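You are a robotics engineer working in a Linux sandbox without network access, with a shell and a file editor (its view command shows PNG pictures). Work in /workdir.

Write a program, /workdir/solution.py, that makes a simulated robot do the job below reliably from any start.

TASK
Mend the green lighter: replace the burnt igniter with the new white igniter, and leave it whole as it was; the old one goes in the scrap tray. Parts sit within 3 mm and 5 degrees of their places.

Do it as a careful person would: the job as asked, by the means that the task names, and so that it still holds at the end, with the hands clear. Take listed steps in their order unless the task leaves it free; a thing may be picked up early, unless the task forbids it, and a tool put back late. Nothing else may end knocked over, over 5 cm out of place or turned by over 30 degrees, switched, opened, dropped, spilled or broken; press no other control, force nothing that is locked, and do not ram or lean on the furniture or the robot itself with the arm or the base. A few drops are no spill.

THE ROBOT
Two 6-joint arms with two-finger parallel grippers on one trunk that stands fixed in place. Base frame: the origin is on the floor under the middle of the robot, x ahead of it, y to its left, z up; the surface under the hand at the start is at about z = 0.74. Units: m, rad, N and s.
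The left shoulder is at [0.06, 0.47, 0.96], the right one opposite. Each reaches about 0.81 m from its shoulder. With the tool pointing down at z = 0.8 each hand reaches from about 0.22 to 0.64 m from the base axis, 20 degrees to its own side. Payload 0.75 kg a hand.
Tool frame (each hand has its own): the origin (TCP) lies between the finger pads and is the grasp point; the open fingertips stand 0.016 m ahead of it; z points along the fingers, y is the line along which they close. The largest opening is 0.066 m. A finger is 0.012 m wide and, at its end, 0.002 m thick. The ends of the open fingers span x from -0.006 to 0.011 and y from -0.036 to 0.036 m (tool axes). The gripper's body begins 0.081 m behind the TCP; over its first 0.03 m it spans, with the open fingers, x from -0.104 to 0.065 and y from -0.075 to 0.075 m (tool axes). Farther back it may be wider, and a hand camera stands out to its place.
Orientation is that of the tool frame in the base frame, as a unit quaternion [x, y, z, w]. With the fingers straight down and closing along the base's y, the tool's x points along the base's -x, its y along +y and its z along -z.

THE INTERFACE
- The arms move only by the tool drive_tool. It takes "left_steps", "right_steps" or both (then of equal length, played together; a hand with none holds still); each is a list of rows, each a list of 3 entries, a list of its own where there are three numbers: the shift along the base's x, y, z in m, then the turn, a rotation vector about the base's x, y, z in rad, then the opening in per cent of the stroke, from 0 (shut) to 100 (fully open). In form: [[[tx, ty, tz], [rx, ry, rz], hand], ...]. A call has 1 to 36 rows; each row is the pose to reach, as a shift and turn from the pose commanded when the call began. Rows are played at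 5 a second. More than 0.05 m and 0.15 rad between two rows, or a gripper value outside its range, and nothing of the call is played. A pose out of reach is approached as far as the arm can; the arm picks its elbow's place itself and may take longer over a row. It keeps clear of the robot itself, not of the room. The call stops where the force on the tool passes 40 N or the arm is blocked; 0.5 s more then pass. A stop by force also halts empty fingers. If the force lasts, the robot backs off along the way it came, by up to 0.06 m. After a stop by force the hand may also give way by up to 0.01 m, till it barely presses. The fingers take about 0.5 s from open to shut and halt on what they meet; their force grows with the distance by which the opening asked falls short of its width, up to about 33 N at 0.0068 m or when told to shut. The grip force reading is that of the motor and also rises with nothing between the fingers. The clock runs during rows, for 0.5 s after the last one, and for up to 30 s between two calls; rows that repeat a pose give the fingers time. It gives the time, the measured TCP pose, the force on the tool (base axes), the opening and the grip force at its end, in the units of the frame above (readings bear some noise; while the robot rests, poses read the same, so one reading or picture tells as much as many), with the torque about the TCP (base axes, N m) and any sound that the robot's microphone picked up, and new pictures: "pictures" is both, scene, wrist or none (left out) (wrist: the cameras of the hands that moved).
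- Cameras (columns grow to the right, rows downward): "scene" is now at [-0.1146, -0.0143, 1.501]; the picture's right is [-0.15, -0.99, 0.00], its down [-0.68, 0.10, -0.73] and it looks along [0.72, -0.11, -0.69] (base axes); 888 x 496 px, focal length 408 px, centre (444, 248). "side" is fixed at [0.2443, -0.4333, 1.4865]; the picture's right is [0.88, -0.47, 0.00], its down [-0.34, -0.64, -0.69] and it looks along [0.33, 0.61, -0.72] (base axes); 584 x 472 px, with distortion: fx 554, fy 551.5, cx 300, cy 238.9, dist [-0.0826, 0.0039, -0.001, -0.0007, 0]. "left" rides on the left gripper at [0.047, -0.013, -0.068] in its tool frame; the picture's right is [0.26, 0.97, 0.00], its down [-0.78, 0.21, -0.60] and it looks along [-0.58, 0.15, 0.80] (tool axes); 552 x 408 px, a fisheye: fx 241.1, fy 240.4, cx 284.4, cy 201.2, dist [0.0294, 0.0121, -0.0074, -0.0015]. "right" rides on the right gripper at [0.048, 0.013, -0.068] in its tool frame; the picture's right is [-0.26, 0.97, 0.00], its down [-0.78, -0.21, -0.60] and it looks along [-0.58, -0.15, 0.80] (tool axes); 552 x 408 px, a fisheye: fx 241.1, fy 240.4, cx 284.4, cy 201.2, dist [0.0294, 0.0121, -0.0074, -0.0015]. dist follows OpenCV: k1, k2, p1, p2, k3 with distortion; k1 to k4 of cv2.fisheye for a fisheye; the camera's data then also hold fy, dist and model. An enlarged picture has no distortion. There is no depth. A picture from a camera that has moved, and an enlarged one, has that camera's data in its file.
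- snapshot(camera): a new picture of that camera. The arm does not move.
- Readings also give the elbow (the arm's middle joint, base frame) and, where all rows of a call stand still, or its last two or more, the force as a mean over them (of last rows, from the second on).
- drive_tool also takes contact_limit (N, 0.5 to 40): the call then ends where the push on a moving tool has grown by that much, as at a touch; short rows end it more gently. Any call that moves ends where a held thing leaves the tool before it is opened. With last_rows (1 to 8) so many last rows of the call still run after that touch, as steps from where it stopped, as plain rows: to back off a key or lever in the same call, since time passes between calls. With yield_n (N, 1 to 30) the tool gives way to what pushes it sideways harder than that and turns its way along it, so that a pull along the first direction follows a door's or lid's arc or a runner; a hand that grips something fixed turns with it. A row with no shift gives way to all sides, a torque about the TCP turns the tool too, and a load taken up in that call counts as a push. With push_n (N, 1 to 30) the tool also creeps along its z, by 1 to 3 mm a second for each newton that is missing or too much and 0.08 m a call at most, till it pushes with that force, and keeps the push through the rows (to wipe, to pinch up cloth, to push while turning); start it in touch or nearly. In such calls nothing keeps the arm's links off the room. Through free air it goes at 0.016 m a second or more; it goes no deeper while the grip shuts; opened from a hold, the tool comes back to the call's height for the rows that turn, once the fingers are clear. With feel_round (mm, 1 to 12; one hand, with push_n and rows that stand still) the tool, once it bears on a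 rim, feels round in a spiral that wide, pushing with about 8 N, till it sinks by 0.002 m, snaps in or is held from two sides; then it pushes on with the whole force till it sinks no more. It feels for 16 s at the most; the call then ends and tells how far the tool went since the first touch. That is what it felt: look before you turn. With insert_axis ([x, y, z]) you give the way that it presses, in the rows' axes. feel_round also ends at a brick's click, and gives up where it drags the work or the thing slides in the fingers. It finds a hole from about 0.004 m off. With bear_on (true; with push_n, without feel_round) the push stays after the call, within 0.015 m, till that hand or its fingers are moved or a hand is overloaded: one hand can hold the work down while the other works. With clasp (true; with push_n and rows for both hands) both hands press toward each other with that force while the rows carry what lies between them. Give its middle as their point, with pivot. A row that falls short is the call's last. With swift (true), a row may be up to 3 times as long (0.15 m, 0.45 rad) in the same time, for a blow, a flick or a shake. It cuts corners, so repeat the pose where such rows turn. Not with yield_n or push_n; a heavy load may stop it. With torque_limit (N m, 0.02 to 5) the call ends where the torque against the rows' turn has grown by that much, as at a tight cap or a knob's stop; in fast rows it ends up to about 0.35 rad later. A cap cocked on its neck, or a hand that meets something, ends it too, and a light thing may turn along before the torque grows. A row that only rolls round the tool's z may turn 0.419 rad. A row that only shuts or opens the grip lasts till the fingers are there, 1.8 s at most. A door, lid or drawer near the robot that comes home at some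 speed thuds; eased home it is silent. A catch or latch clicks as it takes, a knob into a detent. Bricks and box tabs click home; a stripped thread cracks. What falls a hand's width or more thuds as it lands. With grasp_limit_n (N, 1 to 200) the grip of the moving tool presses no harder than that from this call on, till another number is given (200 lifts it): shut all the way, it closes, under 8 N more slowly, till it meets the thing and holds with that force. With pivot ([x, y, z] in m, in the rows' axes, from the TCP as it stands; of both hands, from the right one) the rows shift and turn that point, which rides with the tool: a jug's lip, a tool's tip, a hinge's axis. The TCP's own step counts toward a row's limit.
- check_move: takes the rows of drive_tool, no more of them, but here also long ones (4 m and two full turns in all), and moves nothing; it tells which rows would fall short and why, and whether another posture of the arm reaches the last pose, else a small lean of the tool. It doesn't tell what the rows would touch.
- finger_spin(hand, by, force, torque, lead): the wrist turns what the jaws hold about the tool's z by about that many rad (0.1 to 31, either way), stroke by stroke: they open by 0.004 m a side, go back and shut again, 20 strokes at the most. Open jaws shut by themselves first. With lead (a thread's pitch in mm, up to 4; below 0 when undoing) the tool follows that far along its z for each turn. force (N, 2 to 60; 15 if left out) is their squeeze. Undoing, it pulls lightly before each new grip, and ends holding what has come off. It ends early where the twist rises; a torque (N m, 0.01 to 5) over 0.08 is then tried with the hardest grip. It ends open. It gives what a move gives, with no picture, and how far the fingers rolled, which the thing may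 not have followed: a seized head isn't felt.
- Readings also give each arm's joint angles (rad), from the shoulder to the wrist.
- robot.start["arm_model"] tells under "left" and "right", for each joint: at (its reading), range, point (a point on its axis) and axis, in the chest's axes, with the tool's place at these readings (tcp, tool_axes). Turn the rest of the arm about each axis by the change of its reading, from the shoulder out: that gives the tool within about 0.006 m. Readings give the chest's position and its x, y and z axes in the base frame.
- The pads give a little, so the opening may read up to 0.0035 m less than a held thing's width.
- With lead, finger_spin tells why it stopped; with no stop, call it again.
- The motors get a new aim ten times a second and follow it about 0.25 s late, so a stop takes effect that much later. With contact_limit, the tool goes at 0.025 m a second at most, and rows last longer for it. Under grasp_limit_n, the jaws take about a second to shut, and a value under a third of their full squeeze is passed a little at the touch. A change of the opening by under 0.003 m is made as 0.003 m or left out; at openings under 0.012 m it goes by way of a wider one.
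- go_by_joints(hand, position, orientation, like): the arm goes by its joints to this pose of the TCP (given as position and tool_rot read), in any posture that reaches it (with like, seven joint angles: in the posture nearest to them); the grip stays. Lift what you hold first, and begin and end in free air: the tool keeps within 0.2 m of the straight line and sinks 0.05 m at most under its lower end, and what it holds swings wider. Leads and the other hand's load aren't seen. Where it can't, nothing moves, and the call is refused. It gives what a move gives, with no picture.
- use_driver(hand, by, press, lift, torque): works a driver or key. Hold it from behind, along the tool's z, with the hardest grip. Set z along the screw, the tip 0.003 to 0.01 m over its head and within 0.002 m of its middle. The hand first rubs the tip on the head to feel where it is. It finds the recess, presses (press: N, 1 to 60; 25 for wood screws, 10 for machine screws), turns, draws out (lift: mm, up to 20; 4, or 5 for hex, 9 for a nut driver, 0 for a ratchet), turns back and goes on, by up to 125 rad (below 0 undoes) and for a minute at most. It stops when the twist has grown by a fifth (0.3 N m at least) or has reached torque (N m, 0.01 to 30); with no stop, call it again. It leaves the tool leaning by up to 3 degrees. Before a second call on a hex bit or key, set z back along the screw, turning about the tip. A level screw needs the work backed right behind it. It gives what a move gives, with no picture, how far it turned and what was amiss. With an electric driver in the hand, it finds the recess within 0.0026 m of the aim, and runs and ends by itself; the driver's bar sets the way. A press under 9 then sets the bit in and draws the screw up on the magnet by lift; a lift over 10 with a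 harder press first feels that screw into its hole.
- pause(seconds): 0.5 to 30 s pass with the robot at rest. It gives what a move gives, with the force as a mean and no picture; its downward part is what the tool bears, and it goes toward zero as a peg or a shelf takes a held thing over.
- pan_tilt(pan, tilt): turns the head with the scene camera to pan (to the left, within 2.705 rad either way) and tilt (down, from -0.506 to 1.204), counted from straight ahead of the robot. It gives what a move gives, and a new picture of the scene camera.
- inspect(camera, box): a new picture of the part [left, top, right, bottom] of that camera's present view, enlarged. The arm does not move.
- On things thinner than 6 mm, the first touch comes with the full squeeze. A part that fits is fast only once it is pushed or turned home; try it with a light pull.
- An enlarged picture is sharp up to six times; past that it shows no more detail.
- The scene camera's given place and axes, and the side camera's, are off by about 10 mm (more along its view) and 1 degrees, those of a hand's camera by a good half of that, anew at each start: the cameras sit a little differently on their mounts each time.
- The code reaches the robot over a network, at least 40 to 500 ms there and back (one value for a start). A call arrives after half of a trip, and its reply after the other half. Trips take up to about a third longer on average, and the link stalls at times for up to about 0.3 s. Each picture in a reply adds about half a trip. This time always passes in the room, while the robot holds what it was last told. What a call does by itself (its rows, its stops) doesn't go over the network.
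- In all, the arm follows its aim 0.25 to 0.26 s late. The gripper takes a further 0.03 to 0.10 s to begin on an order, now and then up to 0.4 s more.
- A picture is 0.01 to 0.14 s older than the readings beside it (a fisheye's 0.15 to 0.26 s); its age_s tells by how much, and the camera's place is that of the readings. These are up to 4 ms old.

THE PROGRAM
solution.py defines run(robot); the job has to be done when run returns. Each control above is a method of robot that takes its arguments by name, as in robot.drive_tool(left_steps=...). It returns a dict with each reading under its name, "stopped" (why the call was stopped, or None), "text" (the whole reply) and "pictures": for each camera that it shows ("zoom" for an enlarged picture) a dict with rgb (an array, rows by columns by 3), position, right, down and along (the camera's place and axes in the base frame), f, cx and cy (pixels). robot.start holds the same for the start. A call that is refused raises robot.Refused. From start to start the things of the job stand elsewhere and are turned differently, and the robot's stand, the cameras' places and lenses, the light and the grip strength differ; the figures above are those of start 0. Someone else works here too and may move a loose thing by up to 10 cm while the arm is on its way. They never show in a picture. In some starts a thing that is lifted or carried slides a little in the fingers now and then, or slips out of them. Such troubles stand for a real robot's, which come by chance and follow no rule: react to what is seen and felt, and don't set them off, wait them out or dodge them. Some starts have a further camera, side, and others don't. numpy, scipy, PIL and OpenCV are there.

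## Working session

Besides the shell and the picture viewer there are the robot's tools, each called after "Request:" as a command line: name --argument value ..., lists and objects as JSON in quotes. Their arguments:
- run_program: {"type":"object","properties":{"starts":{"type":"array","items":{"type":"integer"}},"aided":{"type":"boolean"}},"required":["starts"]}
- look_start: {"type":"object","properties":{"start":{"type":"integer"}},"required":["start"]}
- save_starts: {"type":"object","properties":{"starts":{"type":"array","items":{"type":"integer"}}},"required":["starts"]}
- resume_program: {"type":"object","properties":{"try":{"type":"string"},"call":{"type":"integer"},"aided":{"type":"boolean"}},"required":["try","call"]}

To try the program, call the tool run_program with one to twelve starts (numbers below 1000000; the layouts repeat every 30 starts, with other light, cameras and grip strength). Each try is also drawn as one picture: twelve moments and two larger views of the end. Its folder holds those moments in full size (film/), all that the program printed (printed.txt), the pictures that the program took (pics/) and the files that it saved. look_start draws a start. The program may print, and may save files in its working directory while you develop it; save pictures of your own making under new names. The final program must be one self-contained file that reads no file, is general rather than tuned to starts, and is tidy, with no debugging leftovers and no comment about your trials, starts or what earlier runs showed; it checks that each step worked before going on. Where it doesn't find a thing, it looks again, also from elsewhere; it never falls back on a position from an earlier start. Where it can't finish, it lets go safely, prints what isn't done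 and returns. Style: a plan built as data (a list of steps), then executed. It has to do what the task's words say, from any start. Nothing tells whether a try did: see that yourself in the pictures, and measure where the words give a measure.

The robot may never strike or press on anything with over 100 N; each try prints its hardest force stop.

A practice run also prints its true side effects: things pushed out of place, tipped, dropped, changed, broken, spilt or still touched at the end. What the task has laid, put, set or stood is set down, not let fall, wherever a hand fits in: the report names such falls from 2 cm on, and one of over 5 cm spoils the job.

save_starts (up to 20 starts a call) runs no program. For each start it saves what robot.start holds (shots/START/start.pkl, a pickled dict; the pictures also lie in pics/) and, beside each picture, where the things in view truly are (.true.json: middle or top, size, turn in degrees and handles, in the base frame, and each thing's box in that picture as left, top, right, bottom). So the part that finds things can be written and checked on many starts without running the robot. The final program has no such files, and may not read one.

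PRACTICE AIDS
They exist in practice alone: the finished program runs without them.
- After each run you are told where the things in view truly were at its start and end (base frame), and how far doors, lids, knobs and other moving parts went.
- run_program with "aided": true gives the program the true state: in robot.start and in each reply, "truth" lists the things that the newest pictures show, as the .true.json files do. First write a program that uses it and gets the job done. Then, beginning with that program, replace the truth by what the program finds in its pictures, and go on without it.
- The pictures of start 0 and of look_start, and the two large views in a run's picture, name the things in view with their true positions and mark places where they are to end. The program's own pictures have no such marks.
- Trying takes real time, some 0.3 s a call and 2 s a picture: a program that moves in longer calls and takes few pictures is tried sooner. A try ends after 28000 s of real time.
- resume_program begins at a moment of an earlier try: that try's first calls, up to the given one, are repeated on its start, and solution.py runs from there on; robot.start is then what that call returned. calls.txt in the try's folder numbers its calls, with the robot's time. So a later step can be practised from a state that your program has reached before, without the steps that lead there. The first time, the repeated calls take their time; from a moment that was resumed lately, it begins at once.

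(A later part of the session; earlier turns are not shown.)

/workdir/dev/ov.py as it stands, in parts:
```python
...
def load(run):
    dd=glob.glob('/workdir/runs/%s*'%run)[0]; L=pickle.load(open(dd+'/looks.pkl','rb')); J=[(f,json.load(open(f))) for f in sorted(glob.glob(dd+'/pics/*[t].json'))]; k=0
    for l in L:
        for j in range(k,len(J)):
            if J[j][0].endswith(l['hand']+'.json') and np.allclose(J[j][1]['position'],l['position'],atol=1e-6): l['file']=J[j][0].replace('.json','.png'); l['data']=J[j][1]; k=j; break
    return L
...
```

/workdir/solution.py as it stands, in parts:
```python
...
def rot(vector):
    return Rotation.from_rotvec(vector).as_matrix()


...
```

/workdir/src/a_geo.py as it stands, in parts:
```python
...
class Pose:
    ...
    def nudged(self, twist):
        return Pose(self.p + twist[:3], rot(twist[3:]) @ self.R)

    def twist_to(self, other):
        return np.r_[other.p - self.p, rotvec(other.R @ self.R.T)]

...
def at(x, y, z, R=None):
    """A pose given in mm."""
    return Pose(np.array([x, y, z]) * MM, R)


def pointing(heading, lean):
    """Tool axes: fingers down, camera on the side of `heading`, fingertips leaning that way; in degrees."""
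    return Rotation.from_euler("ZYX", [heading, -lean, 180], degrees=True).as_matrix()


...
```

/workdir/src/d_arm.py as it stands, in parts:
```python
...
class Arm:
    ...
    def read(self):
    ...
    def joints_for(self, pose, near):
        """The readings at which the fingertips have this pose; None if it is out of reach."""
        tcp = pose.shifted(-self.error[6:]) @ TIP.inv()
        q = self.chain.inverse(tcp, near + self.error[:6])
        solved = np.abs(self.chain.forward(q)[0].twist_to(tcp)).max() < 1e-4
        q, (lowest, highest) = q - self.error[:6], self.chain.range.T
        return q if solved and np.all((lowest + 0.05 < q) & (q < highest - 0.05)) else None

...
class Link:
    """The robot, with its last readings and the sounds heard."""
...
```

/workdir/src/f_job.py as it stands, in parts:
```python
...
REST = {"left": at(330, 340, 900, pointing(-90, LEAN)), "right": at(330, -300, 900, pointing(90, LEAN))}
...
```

```bash
cd /workdir; sed -n 314,346p runs/084_start96/log.txt | cut -c1-260; ls runs/084_start96/pics | grep png | sed -n '1,400p' | tr '\n' ' ' | tail -c 900; python3 - <<'E'
import cv2,numpy as np,glob
fs=sorted(glob.glob('/workdir/runs/084_start96/pics/*right.png'))
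fs=[f for f in fs if 240<=int(f.split('/')[-1][:3])<=285]
print(fs)
ims=[cv2.imread(f) for f in fs[:12]]
for im,f in zip(ims,fs): cv2.putText(im,f.split('/')[-1],(5,15),0,0.5,(0,255,255),1)
while len(ims)%3: ims.append(ims[0]*0)
cv2.imwrite('/tmp/m.png',np.vstack([np.hstack(ims[i:i+3]) for i in range(0,len(ims),3)]))
E
```

```text
=== 8 fit the trigger (call 220)
  #221 t277 L n15 tip[335.6 335.4 909.6] F[8 -2 -3] w21.7  e[-15 -18 23 29 -11 -45] miss [5.6 -4.6 9.6 -0.9 -1.9 0.1] 
  #222 t278 R n5 tip[365.3 -268.2 840.9] F[-6 -3 3] w65.7  e[-9 40 -11 39 -13 -52] miss [-5.3 -3.2 -4.1 -0.4 0.7 0.1] 
    fit[112] #223 R board r11 ok 0.73 n30 chi1 d[-0.6 -1.2 -1.8 -0.1 0.2 -0.1] tipd[0.9 0.9 0.8] 
    seek trigger 0.88 [368.1 -255.3 734.0][0.0 0.0 0.0]
    fit[113] #223 R trigger r4 ok 0.88 n133 chi3 d[-0.4 -0.8 2.5 0.0 0.2 -0.4] tipd[0.3 0.6 -2.4] [368.3 -255.6 734.0][0.0 0.0 -0.4]
  #224 t281 R n4 tip[369.4 -227.5 798.1] F[-5 -3 2] w40.6  e[-9 41 -17 51 -5 -64] miss [-1.6 -2.9 -2.5 -0.6 0.2 -0.5] 
    fit[114] #225 R trigger r4 ok 1.00 n152 chi0 d[0.1 0.7 -0.2 0.0 -0.0 0.3] tipd[-0.1 -0.1 0.2] [368.3 -254.9 734.0][0.0 -0.0 -0.1]
    fit[115] #225 R board r6 ok 1.00 n37 chi0 d[-0.2 0.4 -0.1 -0.0 0.0 0.0] tipd[-0.0 -0.4 0.0] 
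  #226 t282 R n2 tip[370.8 -224.5 777.4] F[-3 -2 3] w40.6  e[-11 45 -16 55 -5 -73] miss [0.0 -0.3 0.9 -0.1 -0.2 -0.1] 
    fit[116] #227 R trigger r4 ok 1.00 n152 chi0 d[-0.1 0.0 -0.4 0.0 -0.0 0.0] tipd[-0.0 0.0 0.4] [368.2 -255.2 734.0][0.0 -0.0 -0.1]
    fit[117] #227 R board r6 ok 1.00 n32 chi0 d[-0.5 0.3 -0.1 -0.0 -0.0 0.1] tipd[0.1 -0.1 -0.0] 
  #228 t284 R n2 tip[371.3 -225.0 762.8] F[-3 -1 4] w40.6  e[-15 42 -15 61 -4 -77] miss [0.6 -0.7 -0.7 -0.2 -0.1 0.0] 
  #229 t285 R n2 tip[373.6 -224.6 755.2] F[-1 0 3] w40.6  e[-13 44 -15 56 3 -74] miss [2.9 -0.3 0.7 0.0 -0.5 -0.3] 
  #230 t286 R n2 tip[371.8 -224.7 750.5] F[-4 -2 3] w40.6  e[-9 43 -16 56 5 -73] miss [1.1 -0.4 -0.0 -0.0 -0.2 -0.1] 
    fit[118] #231 R trigger r4 ok 1.00 n152 chi2 d[-0.2 -0.2 -0.8 -0.0 -0.0 -0.1] tipd[-0.0 0.1 0.8] [368.0 -255.4 734.0][0.0 -0.0 -0.2]
    fit[119] #231 R board r6 ok 1.00 n22 chi0 d[0.2 -0.0 0.1 0.0 -0.0 0.0] tipd[-0.2 0.1 -0.0] 
  #232 t288 R n5 tip[371.6 -223.8 751.3] F[0 -1 2] w29.8  e[-10 42 -16 50 6 -68]
    fit[120] #233 R trigger(held) r4 ok 1.00 n117 chi2 d[1.4 0.9 0.0 0.3 0.2 0.1] tipd[0.0 0.0 0.0] [369.2 -254.5 734.1][0.3 0.2 -0.1]
    fit[121] #233 R board r6 ok 1.00 n22 chi0 d[0.1 -0.0 0.1 0.0 -0.0 -0.0] tipd[-0.1 0.0 -0.0] 
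  #234 t290 R n2 tip[373.0 -223.7 754.8] F[2 1 -5] w29.8  e[-10 5 -15 50 7 -65] miss [1.5 0.1 -0.5 -0.0 -0.4 -0.0] touch
  #235 t291 R n2 tip[374.5 -223.4 763.5] F[3 1 -5] w29.8  e[-10 6 -14 47 11 -63] miss [3.0 0.4 0.2 0.0 -0.7 -0.2] touch
  #236 t292 R n3 tip[372.1 -223.5 796.3] F[-1 0 -6] w29.8  e[-10 8 -18 46 7 -59] miss [0.7 0.4 -0.0 0.1 -0.4 0.1] 
  #237 t294 R n4 tip[370.7 -154.4 791.7] F[-5 -4 3] w26.8  e[-8 33 -14 58 -5 -67] miss [-1.2 -2.4 -4.5 -0.7 0.6 0.1] 
  #238 t295 R n4 tip[371.4 -149.5 791.9] F[-2 -3 -1] w0.0 stopped in row 1 (right hand): the held thing left the tool; the commanded pose is now the measured one
   TRUTH white ign [376 22 755] y-92 t0 | red trigg [406 -165 753] y-55 t164 | green cas [372 210 746] y-90 t0 | nose coll [359 -162 752] y178 t90 | scrap tra [485 -135 762] y-90 t0 | green lig [367 -41 749] y-92 t0 | gas tank [365 68 752] y-93 t0 | burnt ign 
!!! TROUBLE a move was stopped: stopped in row 1 (right hand): the held thing left the tool; the commanded pose is now the measured one
  #239 t297 R n5 tip[370.8 -148.1 792.4] F[3 3 0] w12.0  e[0 0 -1 -13 1 16]
  #240 t298 R n2 tip[370.2 -142.0 801.5] F[0 0 -6] w12.0  e[0 -17 -15 -8 10 4] miss [-0.6 6.2 -2.9 1.7 -0.0 0.8] touch
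  #241 t299 R n2 tip[370.2 -140.8 809.4] F[-1 0 -7] w12.0  e[0 -21 -7 -5 3 7] miss [-0.7 7.3 -3.0 1.7 0.1 1.4] 
=== 8 fit the trigger (call 241)
  #242 t301 R n4 tip[374.9 -192.0 847.3] F[7 6 -4] w66.0  e[-3 -18 7 -10 -1 6] miss [3.4 -2.0 2.3 0.3 0.0 -0.8] 
    fit[122] #243 R board r11 ok 0.98 n65 chi0 d[0.3 0.2 0.2 0.1 0.0 -0.1] tipd[0.2 -0.4 -0.0] 
t.png 109_left.png 111_left.png 115_left.png 120_left.png 124_right.png 126_right.png 130_right.png 150_left.png 158_left.png 161_right.png 164_right.png 166_right.png 170_right.png 172_right.png 180_right.png 188_right.png 190_right.png 193_right.png 195_right.png 199_right.png 201_right.png 208_right.png 210_right.png 218_right.png 220_right.png 223_left.png 226_left.png 228_left.png 232_left.png 234_left.png 242_left.png 244_left.png 246_left.png 249_left.png 254_left.png 257_right.png 259_right.png 261_right.png 265_right.png 268_right.png 278_right.png 281_right.png 283_right.png 285_right.png 287_scene.png 289_right.png 291_right.png 293_right.png 295_right.png 298_right.png 300_right.png 302_right.png 304_right.png 306_right.png 308_scene.png 310_right.png 312_right.png 314_right.png 316_right.png 319_right.png 321_right.png 323_right.png 325_right.png 327_right.png 329_scene.png ['/workdir/runs/084_start96/pics/257_right.png', '/workdir/runs/084_start96/pics/259_right.png', '/workdir/runs/084_start96/pics/261_right.png', '/workdir/runs/084_start96/pics/265_right.png', '/workdir/runs/084_start96/pics/268_right.png', '/workdir/runs/084_start96/pics/278_right.png', '/workdir/runs/084_start96/pics/281_right.png', '/workdir/runs/084_start96/pics/283_right.png', '/workdir/runs/084_start96/pics/285_right.png']
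```

View /tmp/m.png

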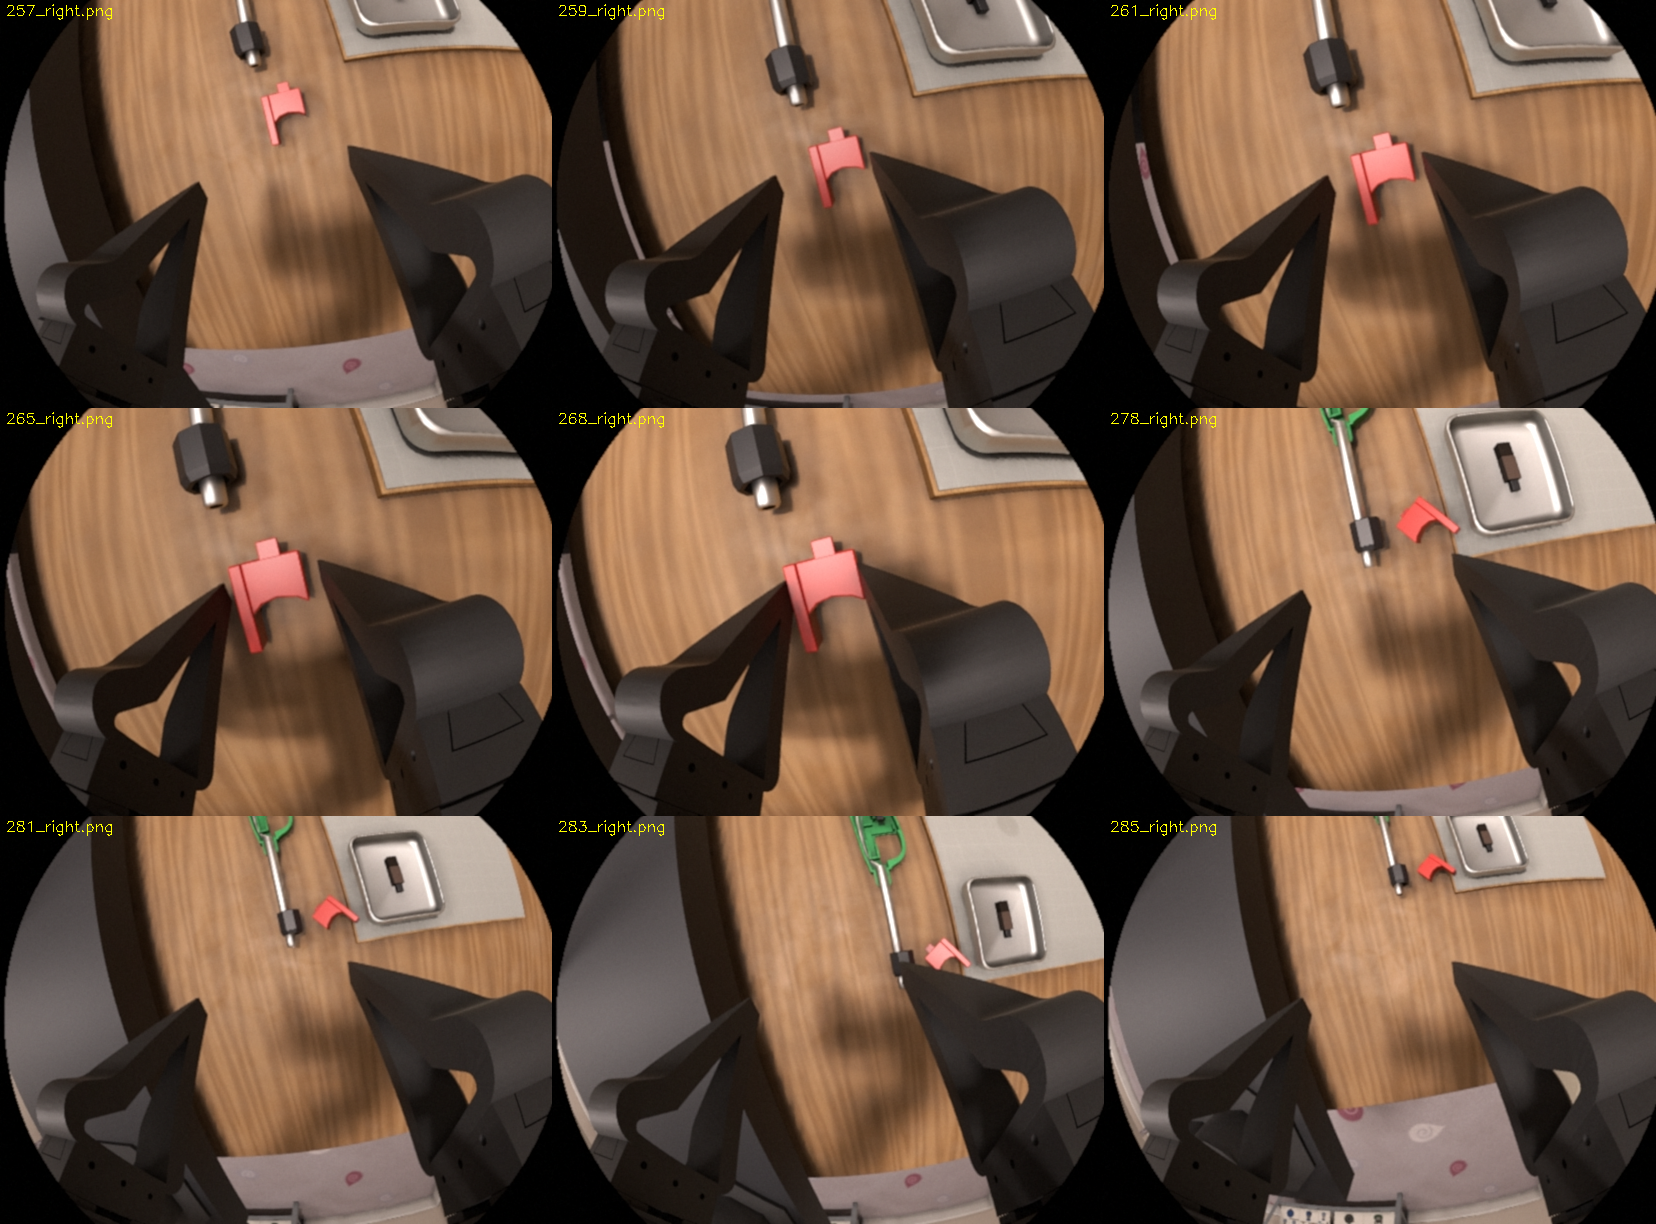

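```bash
cd /workdir; cat > /tmp/k.py <<'E'
import sys; sys.argv=['x']
exec(open('/workdir/dev/ov.py').read())
import os
st=pickle.load(open(sorted(glob.glob('/workdir/shots/*/start.pkl'))[0],'rb'))
class R: start=st
link=Link(R)
for a in link.arms: print(a.hand,np.round(a.chain.range,2).tolist())
a=link.arms[1]
def walk(q,p0,p1):
    tw=p0.twist_to(p1)
    for s in np.linspace(0,1,15)[1:]:
        q=a.joints_for(p0.nudged(tw*s),q)
        if q is None: return None
    return q
q0=walk(a.q,a.pose,REST['right']); print(q0)
for pos in ((370,-250,750),(400,-320,750),(300,-80,750),(380,0,750),(480,-30,760)):
  print(pos)
  for lean in (35,24,0,-30,-45,-55):
    ok=[]
    for sg in (1,-1):
        p=at(*pos,pointing(90,0)); q=walk(q0,REST['right'],p); h=90
        while q is not None and abs(h-90)<300:
            if walk(q,p,at(*pos,pointing(h,lean))) is not None: ok.append(h)
            h+=10*sg; p1=at(*pos,pointing(h,0)); q=walk(q,p,p1); p=p1
    ok=sorted(set(ok)); runs=np.split(ok,np.where(np.diff(ok)>10)[0]+1)
    print('   lean',lean,[(int(r[0]),int(r[-1])) for r in runs if len(r)])
E
python3 /tmp/k.py; grep -n -i "robot itself\|body" -r /workdir/runs/0[5-8]*/printed.txt | head -5
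```

```text
left [[-3.05, 3.05], [-1.82, 1.22], [0.03, 3.11], [-3.05, 3.05], [-1.83, 2.2], [-3.05, 3.05]]
right [[-3.05, 3.05], [-1.82, 1.22], [0.03, 3.11], [-3.05, 3.05], [-1.83, 2.2], [-3.05, 3.05]]
[ 0.2881 -0.0881  2.2537  0.5143  0.9177  1.553 ]
(370, -250, 750)
   lean 35 [(50, 380)]
   lean 24 [(50, 380)]
   lean 0 [(50, 380)]
   lean -30 [(50, 380)]
   lean -45 [(50, 190), (240, 380)]
   lean -55 [(50, 180), (260, 380)]
(400, -320, 750)
   lean 35 [(40, 370)]
   lean 24 [(40, 370)]
   lean 0 [(40, 370)]
   lean -30 [(40, 370)]
   lean -45 [(40, 180), (230, 360)]
   lean -55 [(40, 160), (250, 360)]
(300, -80, 750)
   lean 35 [(70, 230), (250, 380)]
   lean 24 [(70, 380)]
   lean 0 [(70, 380)]
   lean -30 [(70, 380)]
   lean -45 [(110, 230), (250, 370)]
   lean -55 [(130, 220), (240, 240), (260, 350)]
(380, 0, 750)
   lean 35 [(70, 140), (330, 380)]
   lean 24 [(70, 150), (320, 380)]
   lean 0 [(70, 380)]
   lean -30 [(150, 330)]
   lean -45 [(160, 320)]
   lean -55 [(160, 230), (250, 310)]
(480, -30, 760)
   lean 35 []
   lean 24 []
   lean 0 []
   lean -30 []
   lean -45 []
   lean -55 []
```

```bash
cd /workdir; tail -32 solution.py
```

```text
    orig=getattr(Job,name)
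    def f(s,*a):
        setattr(Job,name,orig); return fn(s,orig,*a)
    setattr(Job,name,f)
def pickrun(robot,cands):
    """choose the saved state whose try matches this start"""
    for run,step in cands:
        job,_=Up(open('/workdir/runs/%s/state%d.pkl'%(run,step),'rb')).load()
        q=np.array(robot.start['right_joint angles'])[Chain.JOINTS]; l=np.array(robot.start['left_joint angles'])[Chain.JOINTS]
        yield np.abs(job.right.q-q).sum()+np.abs(job.left.q-l).sum(),(run,step)
_run=run
def run(robot):
    global RESUME
    if isinstance(RESUME,list): RESUME=min(pickrun(robot,RESUME))[1]; print('resumed',RESUME)
    _run(robot)
RESUME=('084_start96',8)
LAST=7

def PATCH(j):
    j.link.last=None
    j.rest(j.left)
    j.right.move(at(450,0,900,pointing(90,0)),0.031)
    j.right.move(at(450,0,900,rot([0,-0.7,0])@pointing(90,0)))
    r=j.link.call('pan_tilt',pan=0.0,tilt=0.8); p=Picture(r['pictures']['scene']); u,v=p.project(j.right.pose([0,0,-0.08]))
    r=j.link.call('inspect',camera='scene',box=[int(u-70),int(v-60),int(u+70),int(v+60)]); z=Picture(r['pictures']['zoom'])
    im=z.rgb.astype(np.uint8).copy()
    for x in range(-100,101,20):
        for zz in range(-180,1,20):
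            a=z.project(j.right.pose([x*MM,0,zz*MM])); cv2.circle(im,(int(a[0]),int(a[1])),3 if x else 5,(255,255,0),-1)
    cv2.imwrite('hand.png',im[:,:,::-1])
    print(j.right.chain.range, j.right.q)
```

Request:
resume_program --try "084_start96" --call 220 --aided true

```text
start 96: the program crashed; ended at 277 s after 1 calls; force stops 0; side effects: gl shell was pushed out of place; picture: runs/085_start96/film.png
truly, at the start (base frame, m): white igniter middle [0.485, 0.285, 0.757], turned -90.0 degrees; red trigger middle [0.574, 0.172, 0.764], turned -90.0 degrees; green case cover middle [0.572, 0.202, 0.771], turned -90.0 degrees; nose collar middle [0.565, 0.116, 0.764], turned 88.0 degrees; scrap tray top [0.485, -0.135, 0.755], turned -90.0 degrees; scrap tray middle [0.485, -0.135, 0.762], turned -90.0 degrees; gas lighter board middle [0.555, 0.12, 0.745], turned -90.0 degrees; green lighter middle [0.572, 0.146, 0.76], turned -90.0 degrees
truly, at the end (base frame, m): gas tank middle [0.365, 0.068, 0.752], turned -93.0 degrees; white igniter middle [0.376, 0.023, 0.755], turned -92.0 degrees; red trigger middle [0.369, -0.232, 0.747], turned -90.0 degrees; green case cover middle [0.372, 0.21, 0.746], turned -90.0 degrees; nose collar middle [0.354, -0.164, 0.752], turned 1.0 degrees; burnt igniter middle [0.484, -0.133, 0.761], turned -89.0 degrees; scrap tray top [0.485, -0.135, 0.755], turned -90.0 degrees; scrap tray middle [0.485, -0.135, 0.762], turned -90.0 degrees; green lighter middle [0.367, -0.041, 0.749], turned -92.0 degrees; gas lighter board middle [0.555, 0.12, 0.745], turned -90.0 degrees
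Traceback (most recent call last):
  File "solution.py", line 1443, in run
    _run(robot)
    ~~~~^^^^^^^
  File "solution.py", line 1385, in run
    PATCH(job); job.link.last=None; t0=time.process_time(); marks=[]
    ~~~~~^^^^^
  File "solution.py", line 1450, in PATCH
    j.right.move(at(450,0,900,pointing(90,0)),0.031)
    ~~~~~~~~~~~~^^^^^^^^^^^^^^^^^^^^^^^^^^^^^^^^^^^^
  File "solution.py", line 1346, in move
    _move(s,goal,opening,free); print(' miss',np.round(goal.twist_to(s.pose)*[1e3,1e3,1e3,57.3,57.3,57.3],1),'' if free else 'touch',file=LOG,end='')
    ~~~~~^^^^^^^^^^^^^^^^^^^^^
  File "solution.py", line 448, in move
    raise Trouble(f"the {self.hand} hand can't reach there")
<run_path>.Trouble: the right hand can't reach there
```

```bash
cd /workdir; sed -i 's/at(450,0,900,/at(400,-120,900,/g' solution.py; python3 -m py_compile solution.py; tail -12 solution.py | head -5
```

```text
    j.rest(j.left)
    j.right.move(at(400,-120,900,pointing(90,0)),0.031)
    j.right.move(at(400,-120,900,rot([0,-0.7,0])@pointing(90,0)))
    r=j.link.call('pan_tilt',pan=0.0,tilt=0.8); p=Picture(r['pictures']['scene']); u,v=p.project(j.right.pose([0,0,-0.08]))
    r=j.link.call('inspect',camera='scene',box=[int(u-70),int(v-60),int(u+70),int(v+60)]); z=Picture(r['pictures']['zoom'])
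```

Request:
resume_program --try "084_start96" --call 220 --aided true

```text
start 96: the program crashed; ended at 279 s after 2 calls; force stops 0; side effects: gl shell was pushed out of place; picture: runs/086_start96/film.png
truly, at the start (base frame, m): white igniter middle [0.485, 0.285, 0.757], turned -90.0 degrees; red trigger middle [0.574, 0.172, 0.764], turned -90.0 degrees; green case cover middle [0.572, 0.202, 0.771], turned -90.0 degrees; nose collar middle [0.565, 0.116, 0.764], turned 88.0 degrees; scrap tray top [0.485, -0.135, 0.755], turned -90.0 degrees; scrap tray middle [0.485, -0.135, 0.762], turned -90.0 degrees; gas lighter board middle [0.555, 0.12, 0.745], turned -90.0 degrees; green lighter middle [0.572, 0.146, 0.76], turned -90.0 degrees
truly, at the end (base frame, m): gas tank middle [0.365, 0.068, 0.752], turned -93.0 degrees; white igniter middle [0.376, 0.023, 0.755], turned -92.0 degrees; red trigger middle [0.369, -0.232, 0.747], turned -90.0 degrees; green case cover middle [0.372, 0.21, 0.746], turned -90.0 degrees; nose collar middle [0.354, -0.164, 0.752], turned 1.0 degrees; burnt igniter middle [0.484, -0.133, 0.761], turned -89.0 degrees; scrap tray top [0.485, -0.135, 0.755], turned -90.0 degrees; scrap tray middle [0.485, -0.135, 0.762], turned -90.0 degrees; green lighter middle [0.367, -0.041, 0.749], turned -92.0 degrees; gas lighter board middle [0.555, 0.12, 0.745], turned -90.0 degrees
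Traceback (most recent call last):
  File "solution.py", line 1443, in run
    _run(robot)
    ~~~~^^^^^^^
  File "solution.py", line 1385, in run
    PATCH(job); job.link.last=None; t0=time.process_time(); marks=[]
    ~~~~~^^^^^
  File "solution.py", line 1451, in PATCH
    j.right.move(at(400,-120,900,rot([0,-0.7,0])@pointing(90,0)))
    ~~~~~~~~~~~~^^^^^^^^^^^^^^^^^^^^^^^^^^^^^^^^^^^^^^^^^^^^^^^^^
  File "solution.py", line 1346, in move
    _move(s,goal,opening,free); print(' miss',np.round(goal.twist_to(s.pose)*[1e3,1e3,1e3,57.3,57.3,57.3],1),'' if free else 'touch',file=LOG,end='')
    ~~~~~^^^^^^^^^^^^^^^^^^^^^
  File "solution.py", line 448, in move
    raise Trouble(f"the {self.hand} hand can't reach there")
<run_path>.Trouble: the right hand can't reach there
```

```bash
cd /workdir; sed -i 's/at(400,-120,900,/at(340,-200,900,/g; s/rot(\[0,-0.7,0\])/rot([0,0.6,0])/' solution.py; python3 -m py_compile solution.py; sed -i '/^for pos in/,$d' /tmp/k.py; cat >> /tmp/k.py <<'E'
p=at(340,-200,900,pointing(90,0)); q=walk(q0,REST['right'],p); print(q); print(walk(q,p,at(340,-200,900,rot([0,0.6,0])@pointing(90,0))))
E
python3 /tmp/k.py
```

```text
left [[-3.05, 3.05], [-1.82, 1.22], [0.03, 3.11], [-3.05, 3.05], [-1.83, 2.2], [-3.05, 3.05]]
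right [[-3.05, 3.05], [-1.82, 1.22], [0.03, 3.11], [-3.05, 3.05], [-1.83, 2.2], [-3.05, 3.05]]
[ 0.2881 -0.0881  2.2537  0.5143  0.9177  1.553 ]
[0.7629 0.1914 1.8184 0.0006 1.1312 2.3326]
[0.5876 0.5322 1.4151 0.322  1.7043 2.1171]
```

Request:
resume_program --try "084_start96" --call 220 --aided true

```text
start 96: the program ran to its end; ended at 282 s after 5 calls; force stops 0; side effects: gl shell was pushed out of place; picture: runs/087_start96/film.png
truly, at the start (base frame, m): white igniter middle [0.485, 0.285, 0.757], turned -90.0 degrees; red trigger middle [0.574, 0.172, 0.764], turned -90.0 degrees; green case cover middle [0.572, 0.202, 0.771], turned -90.0 degrees; nose collar middle [0.565, 0.116, 0.764], turned 88.0 degrees; scrap tray top [0.485, -0.135, 0.755], turned -90.0 degrees; scrap tray middle [0.485, -0.135, 0.762], turned -90.0 degrees; gas lighter board middle [0.555, 0.12, 0.745], turned -90.0 degrees; green lighter middle [0.572, 0.146, 0.76], turned -90.0 degrees
truly, at the end (base frame, m): gas tank middle [0.365, 0.068, 0.752], turned -93.0 degrees; white igniter middle [0.376, 0.023, 0.755], turned -92.0 degrees; red trigger middle [0.369, -0.232, 0.747], turned -90.0 degrees; green case cover middle [0.372, 0.21, 0.746], turned -90.0 degrees; nose collar middle [0.354, -0.164, 0.752], turned 1.0 degrees; burnt igniter middle [0.484, -0.133, 0.761], turned -89.0 degrees; scrap tray top [0.485, -0.135, 0.755], turned -90.0 degrees; scrap tray middle [0.485, -0.135, 0.762], turned -90.0 degrees; green lighter middle [0.367, -0.041, 0.749], turned -92.0 degrees; gas lighter board middle [0.555, 0.12, 0.745], turned -90.0 degrees
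[[-3.1 3.1]
 [-1.8 1.2]
 [0.0 3.1]
 [-3.1 3.1]
 [-1.8 2.2]
 [-3.1 3.1]] [0.6 0.5 1.4 0.3 1.7 2.1]
8@225 cpu 0
```

```bash
cd /workdir; find runs/087_start96 -name hand.png
```

```text
runs/087_start96/hand.png
```

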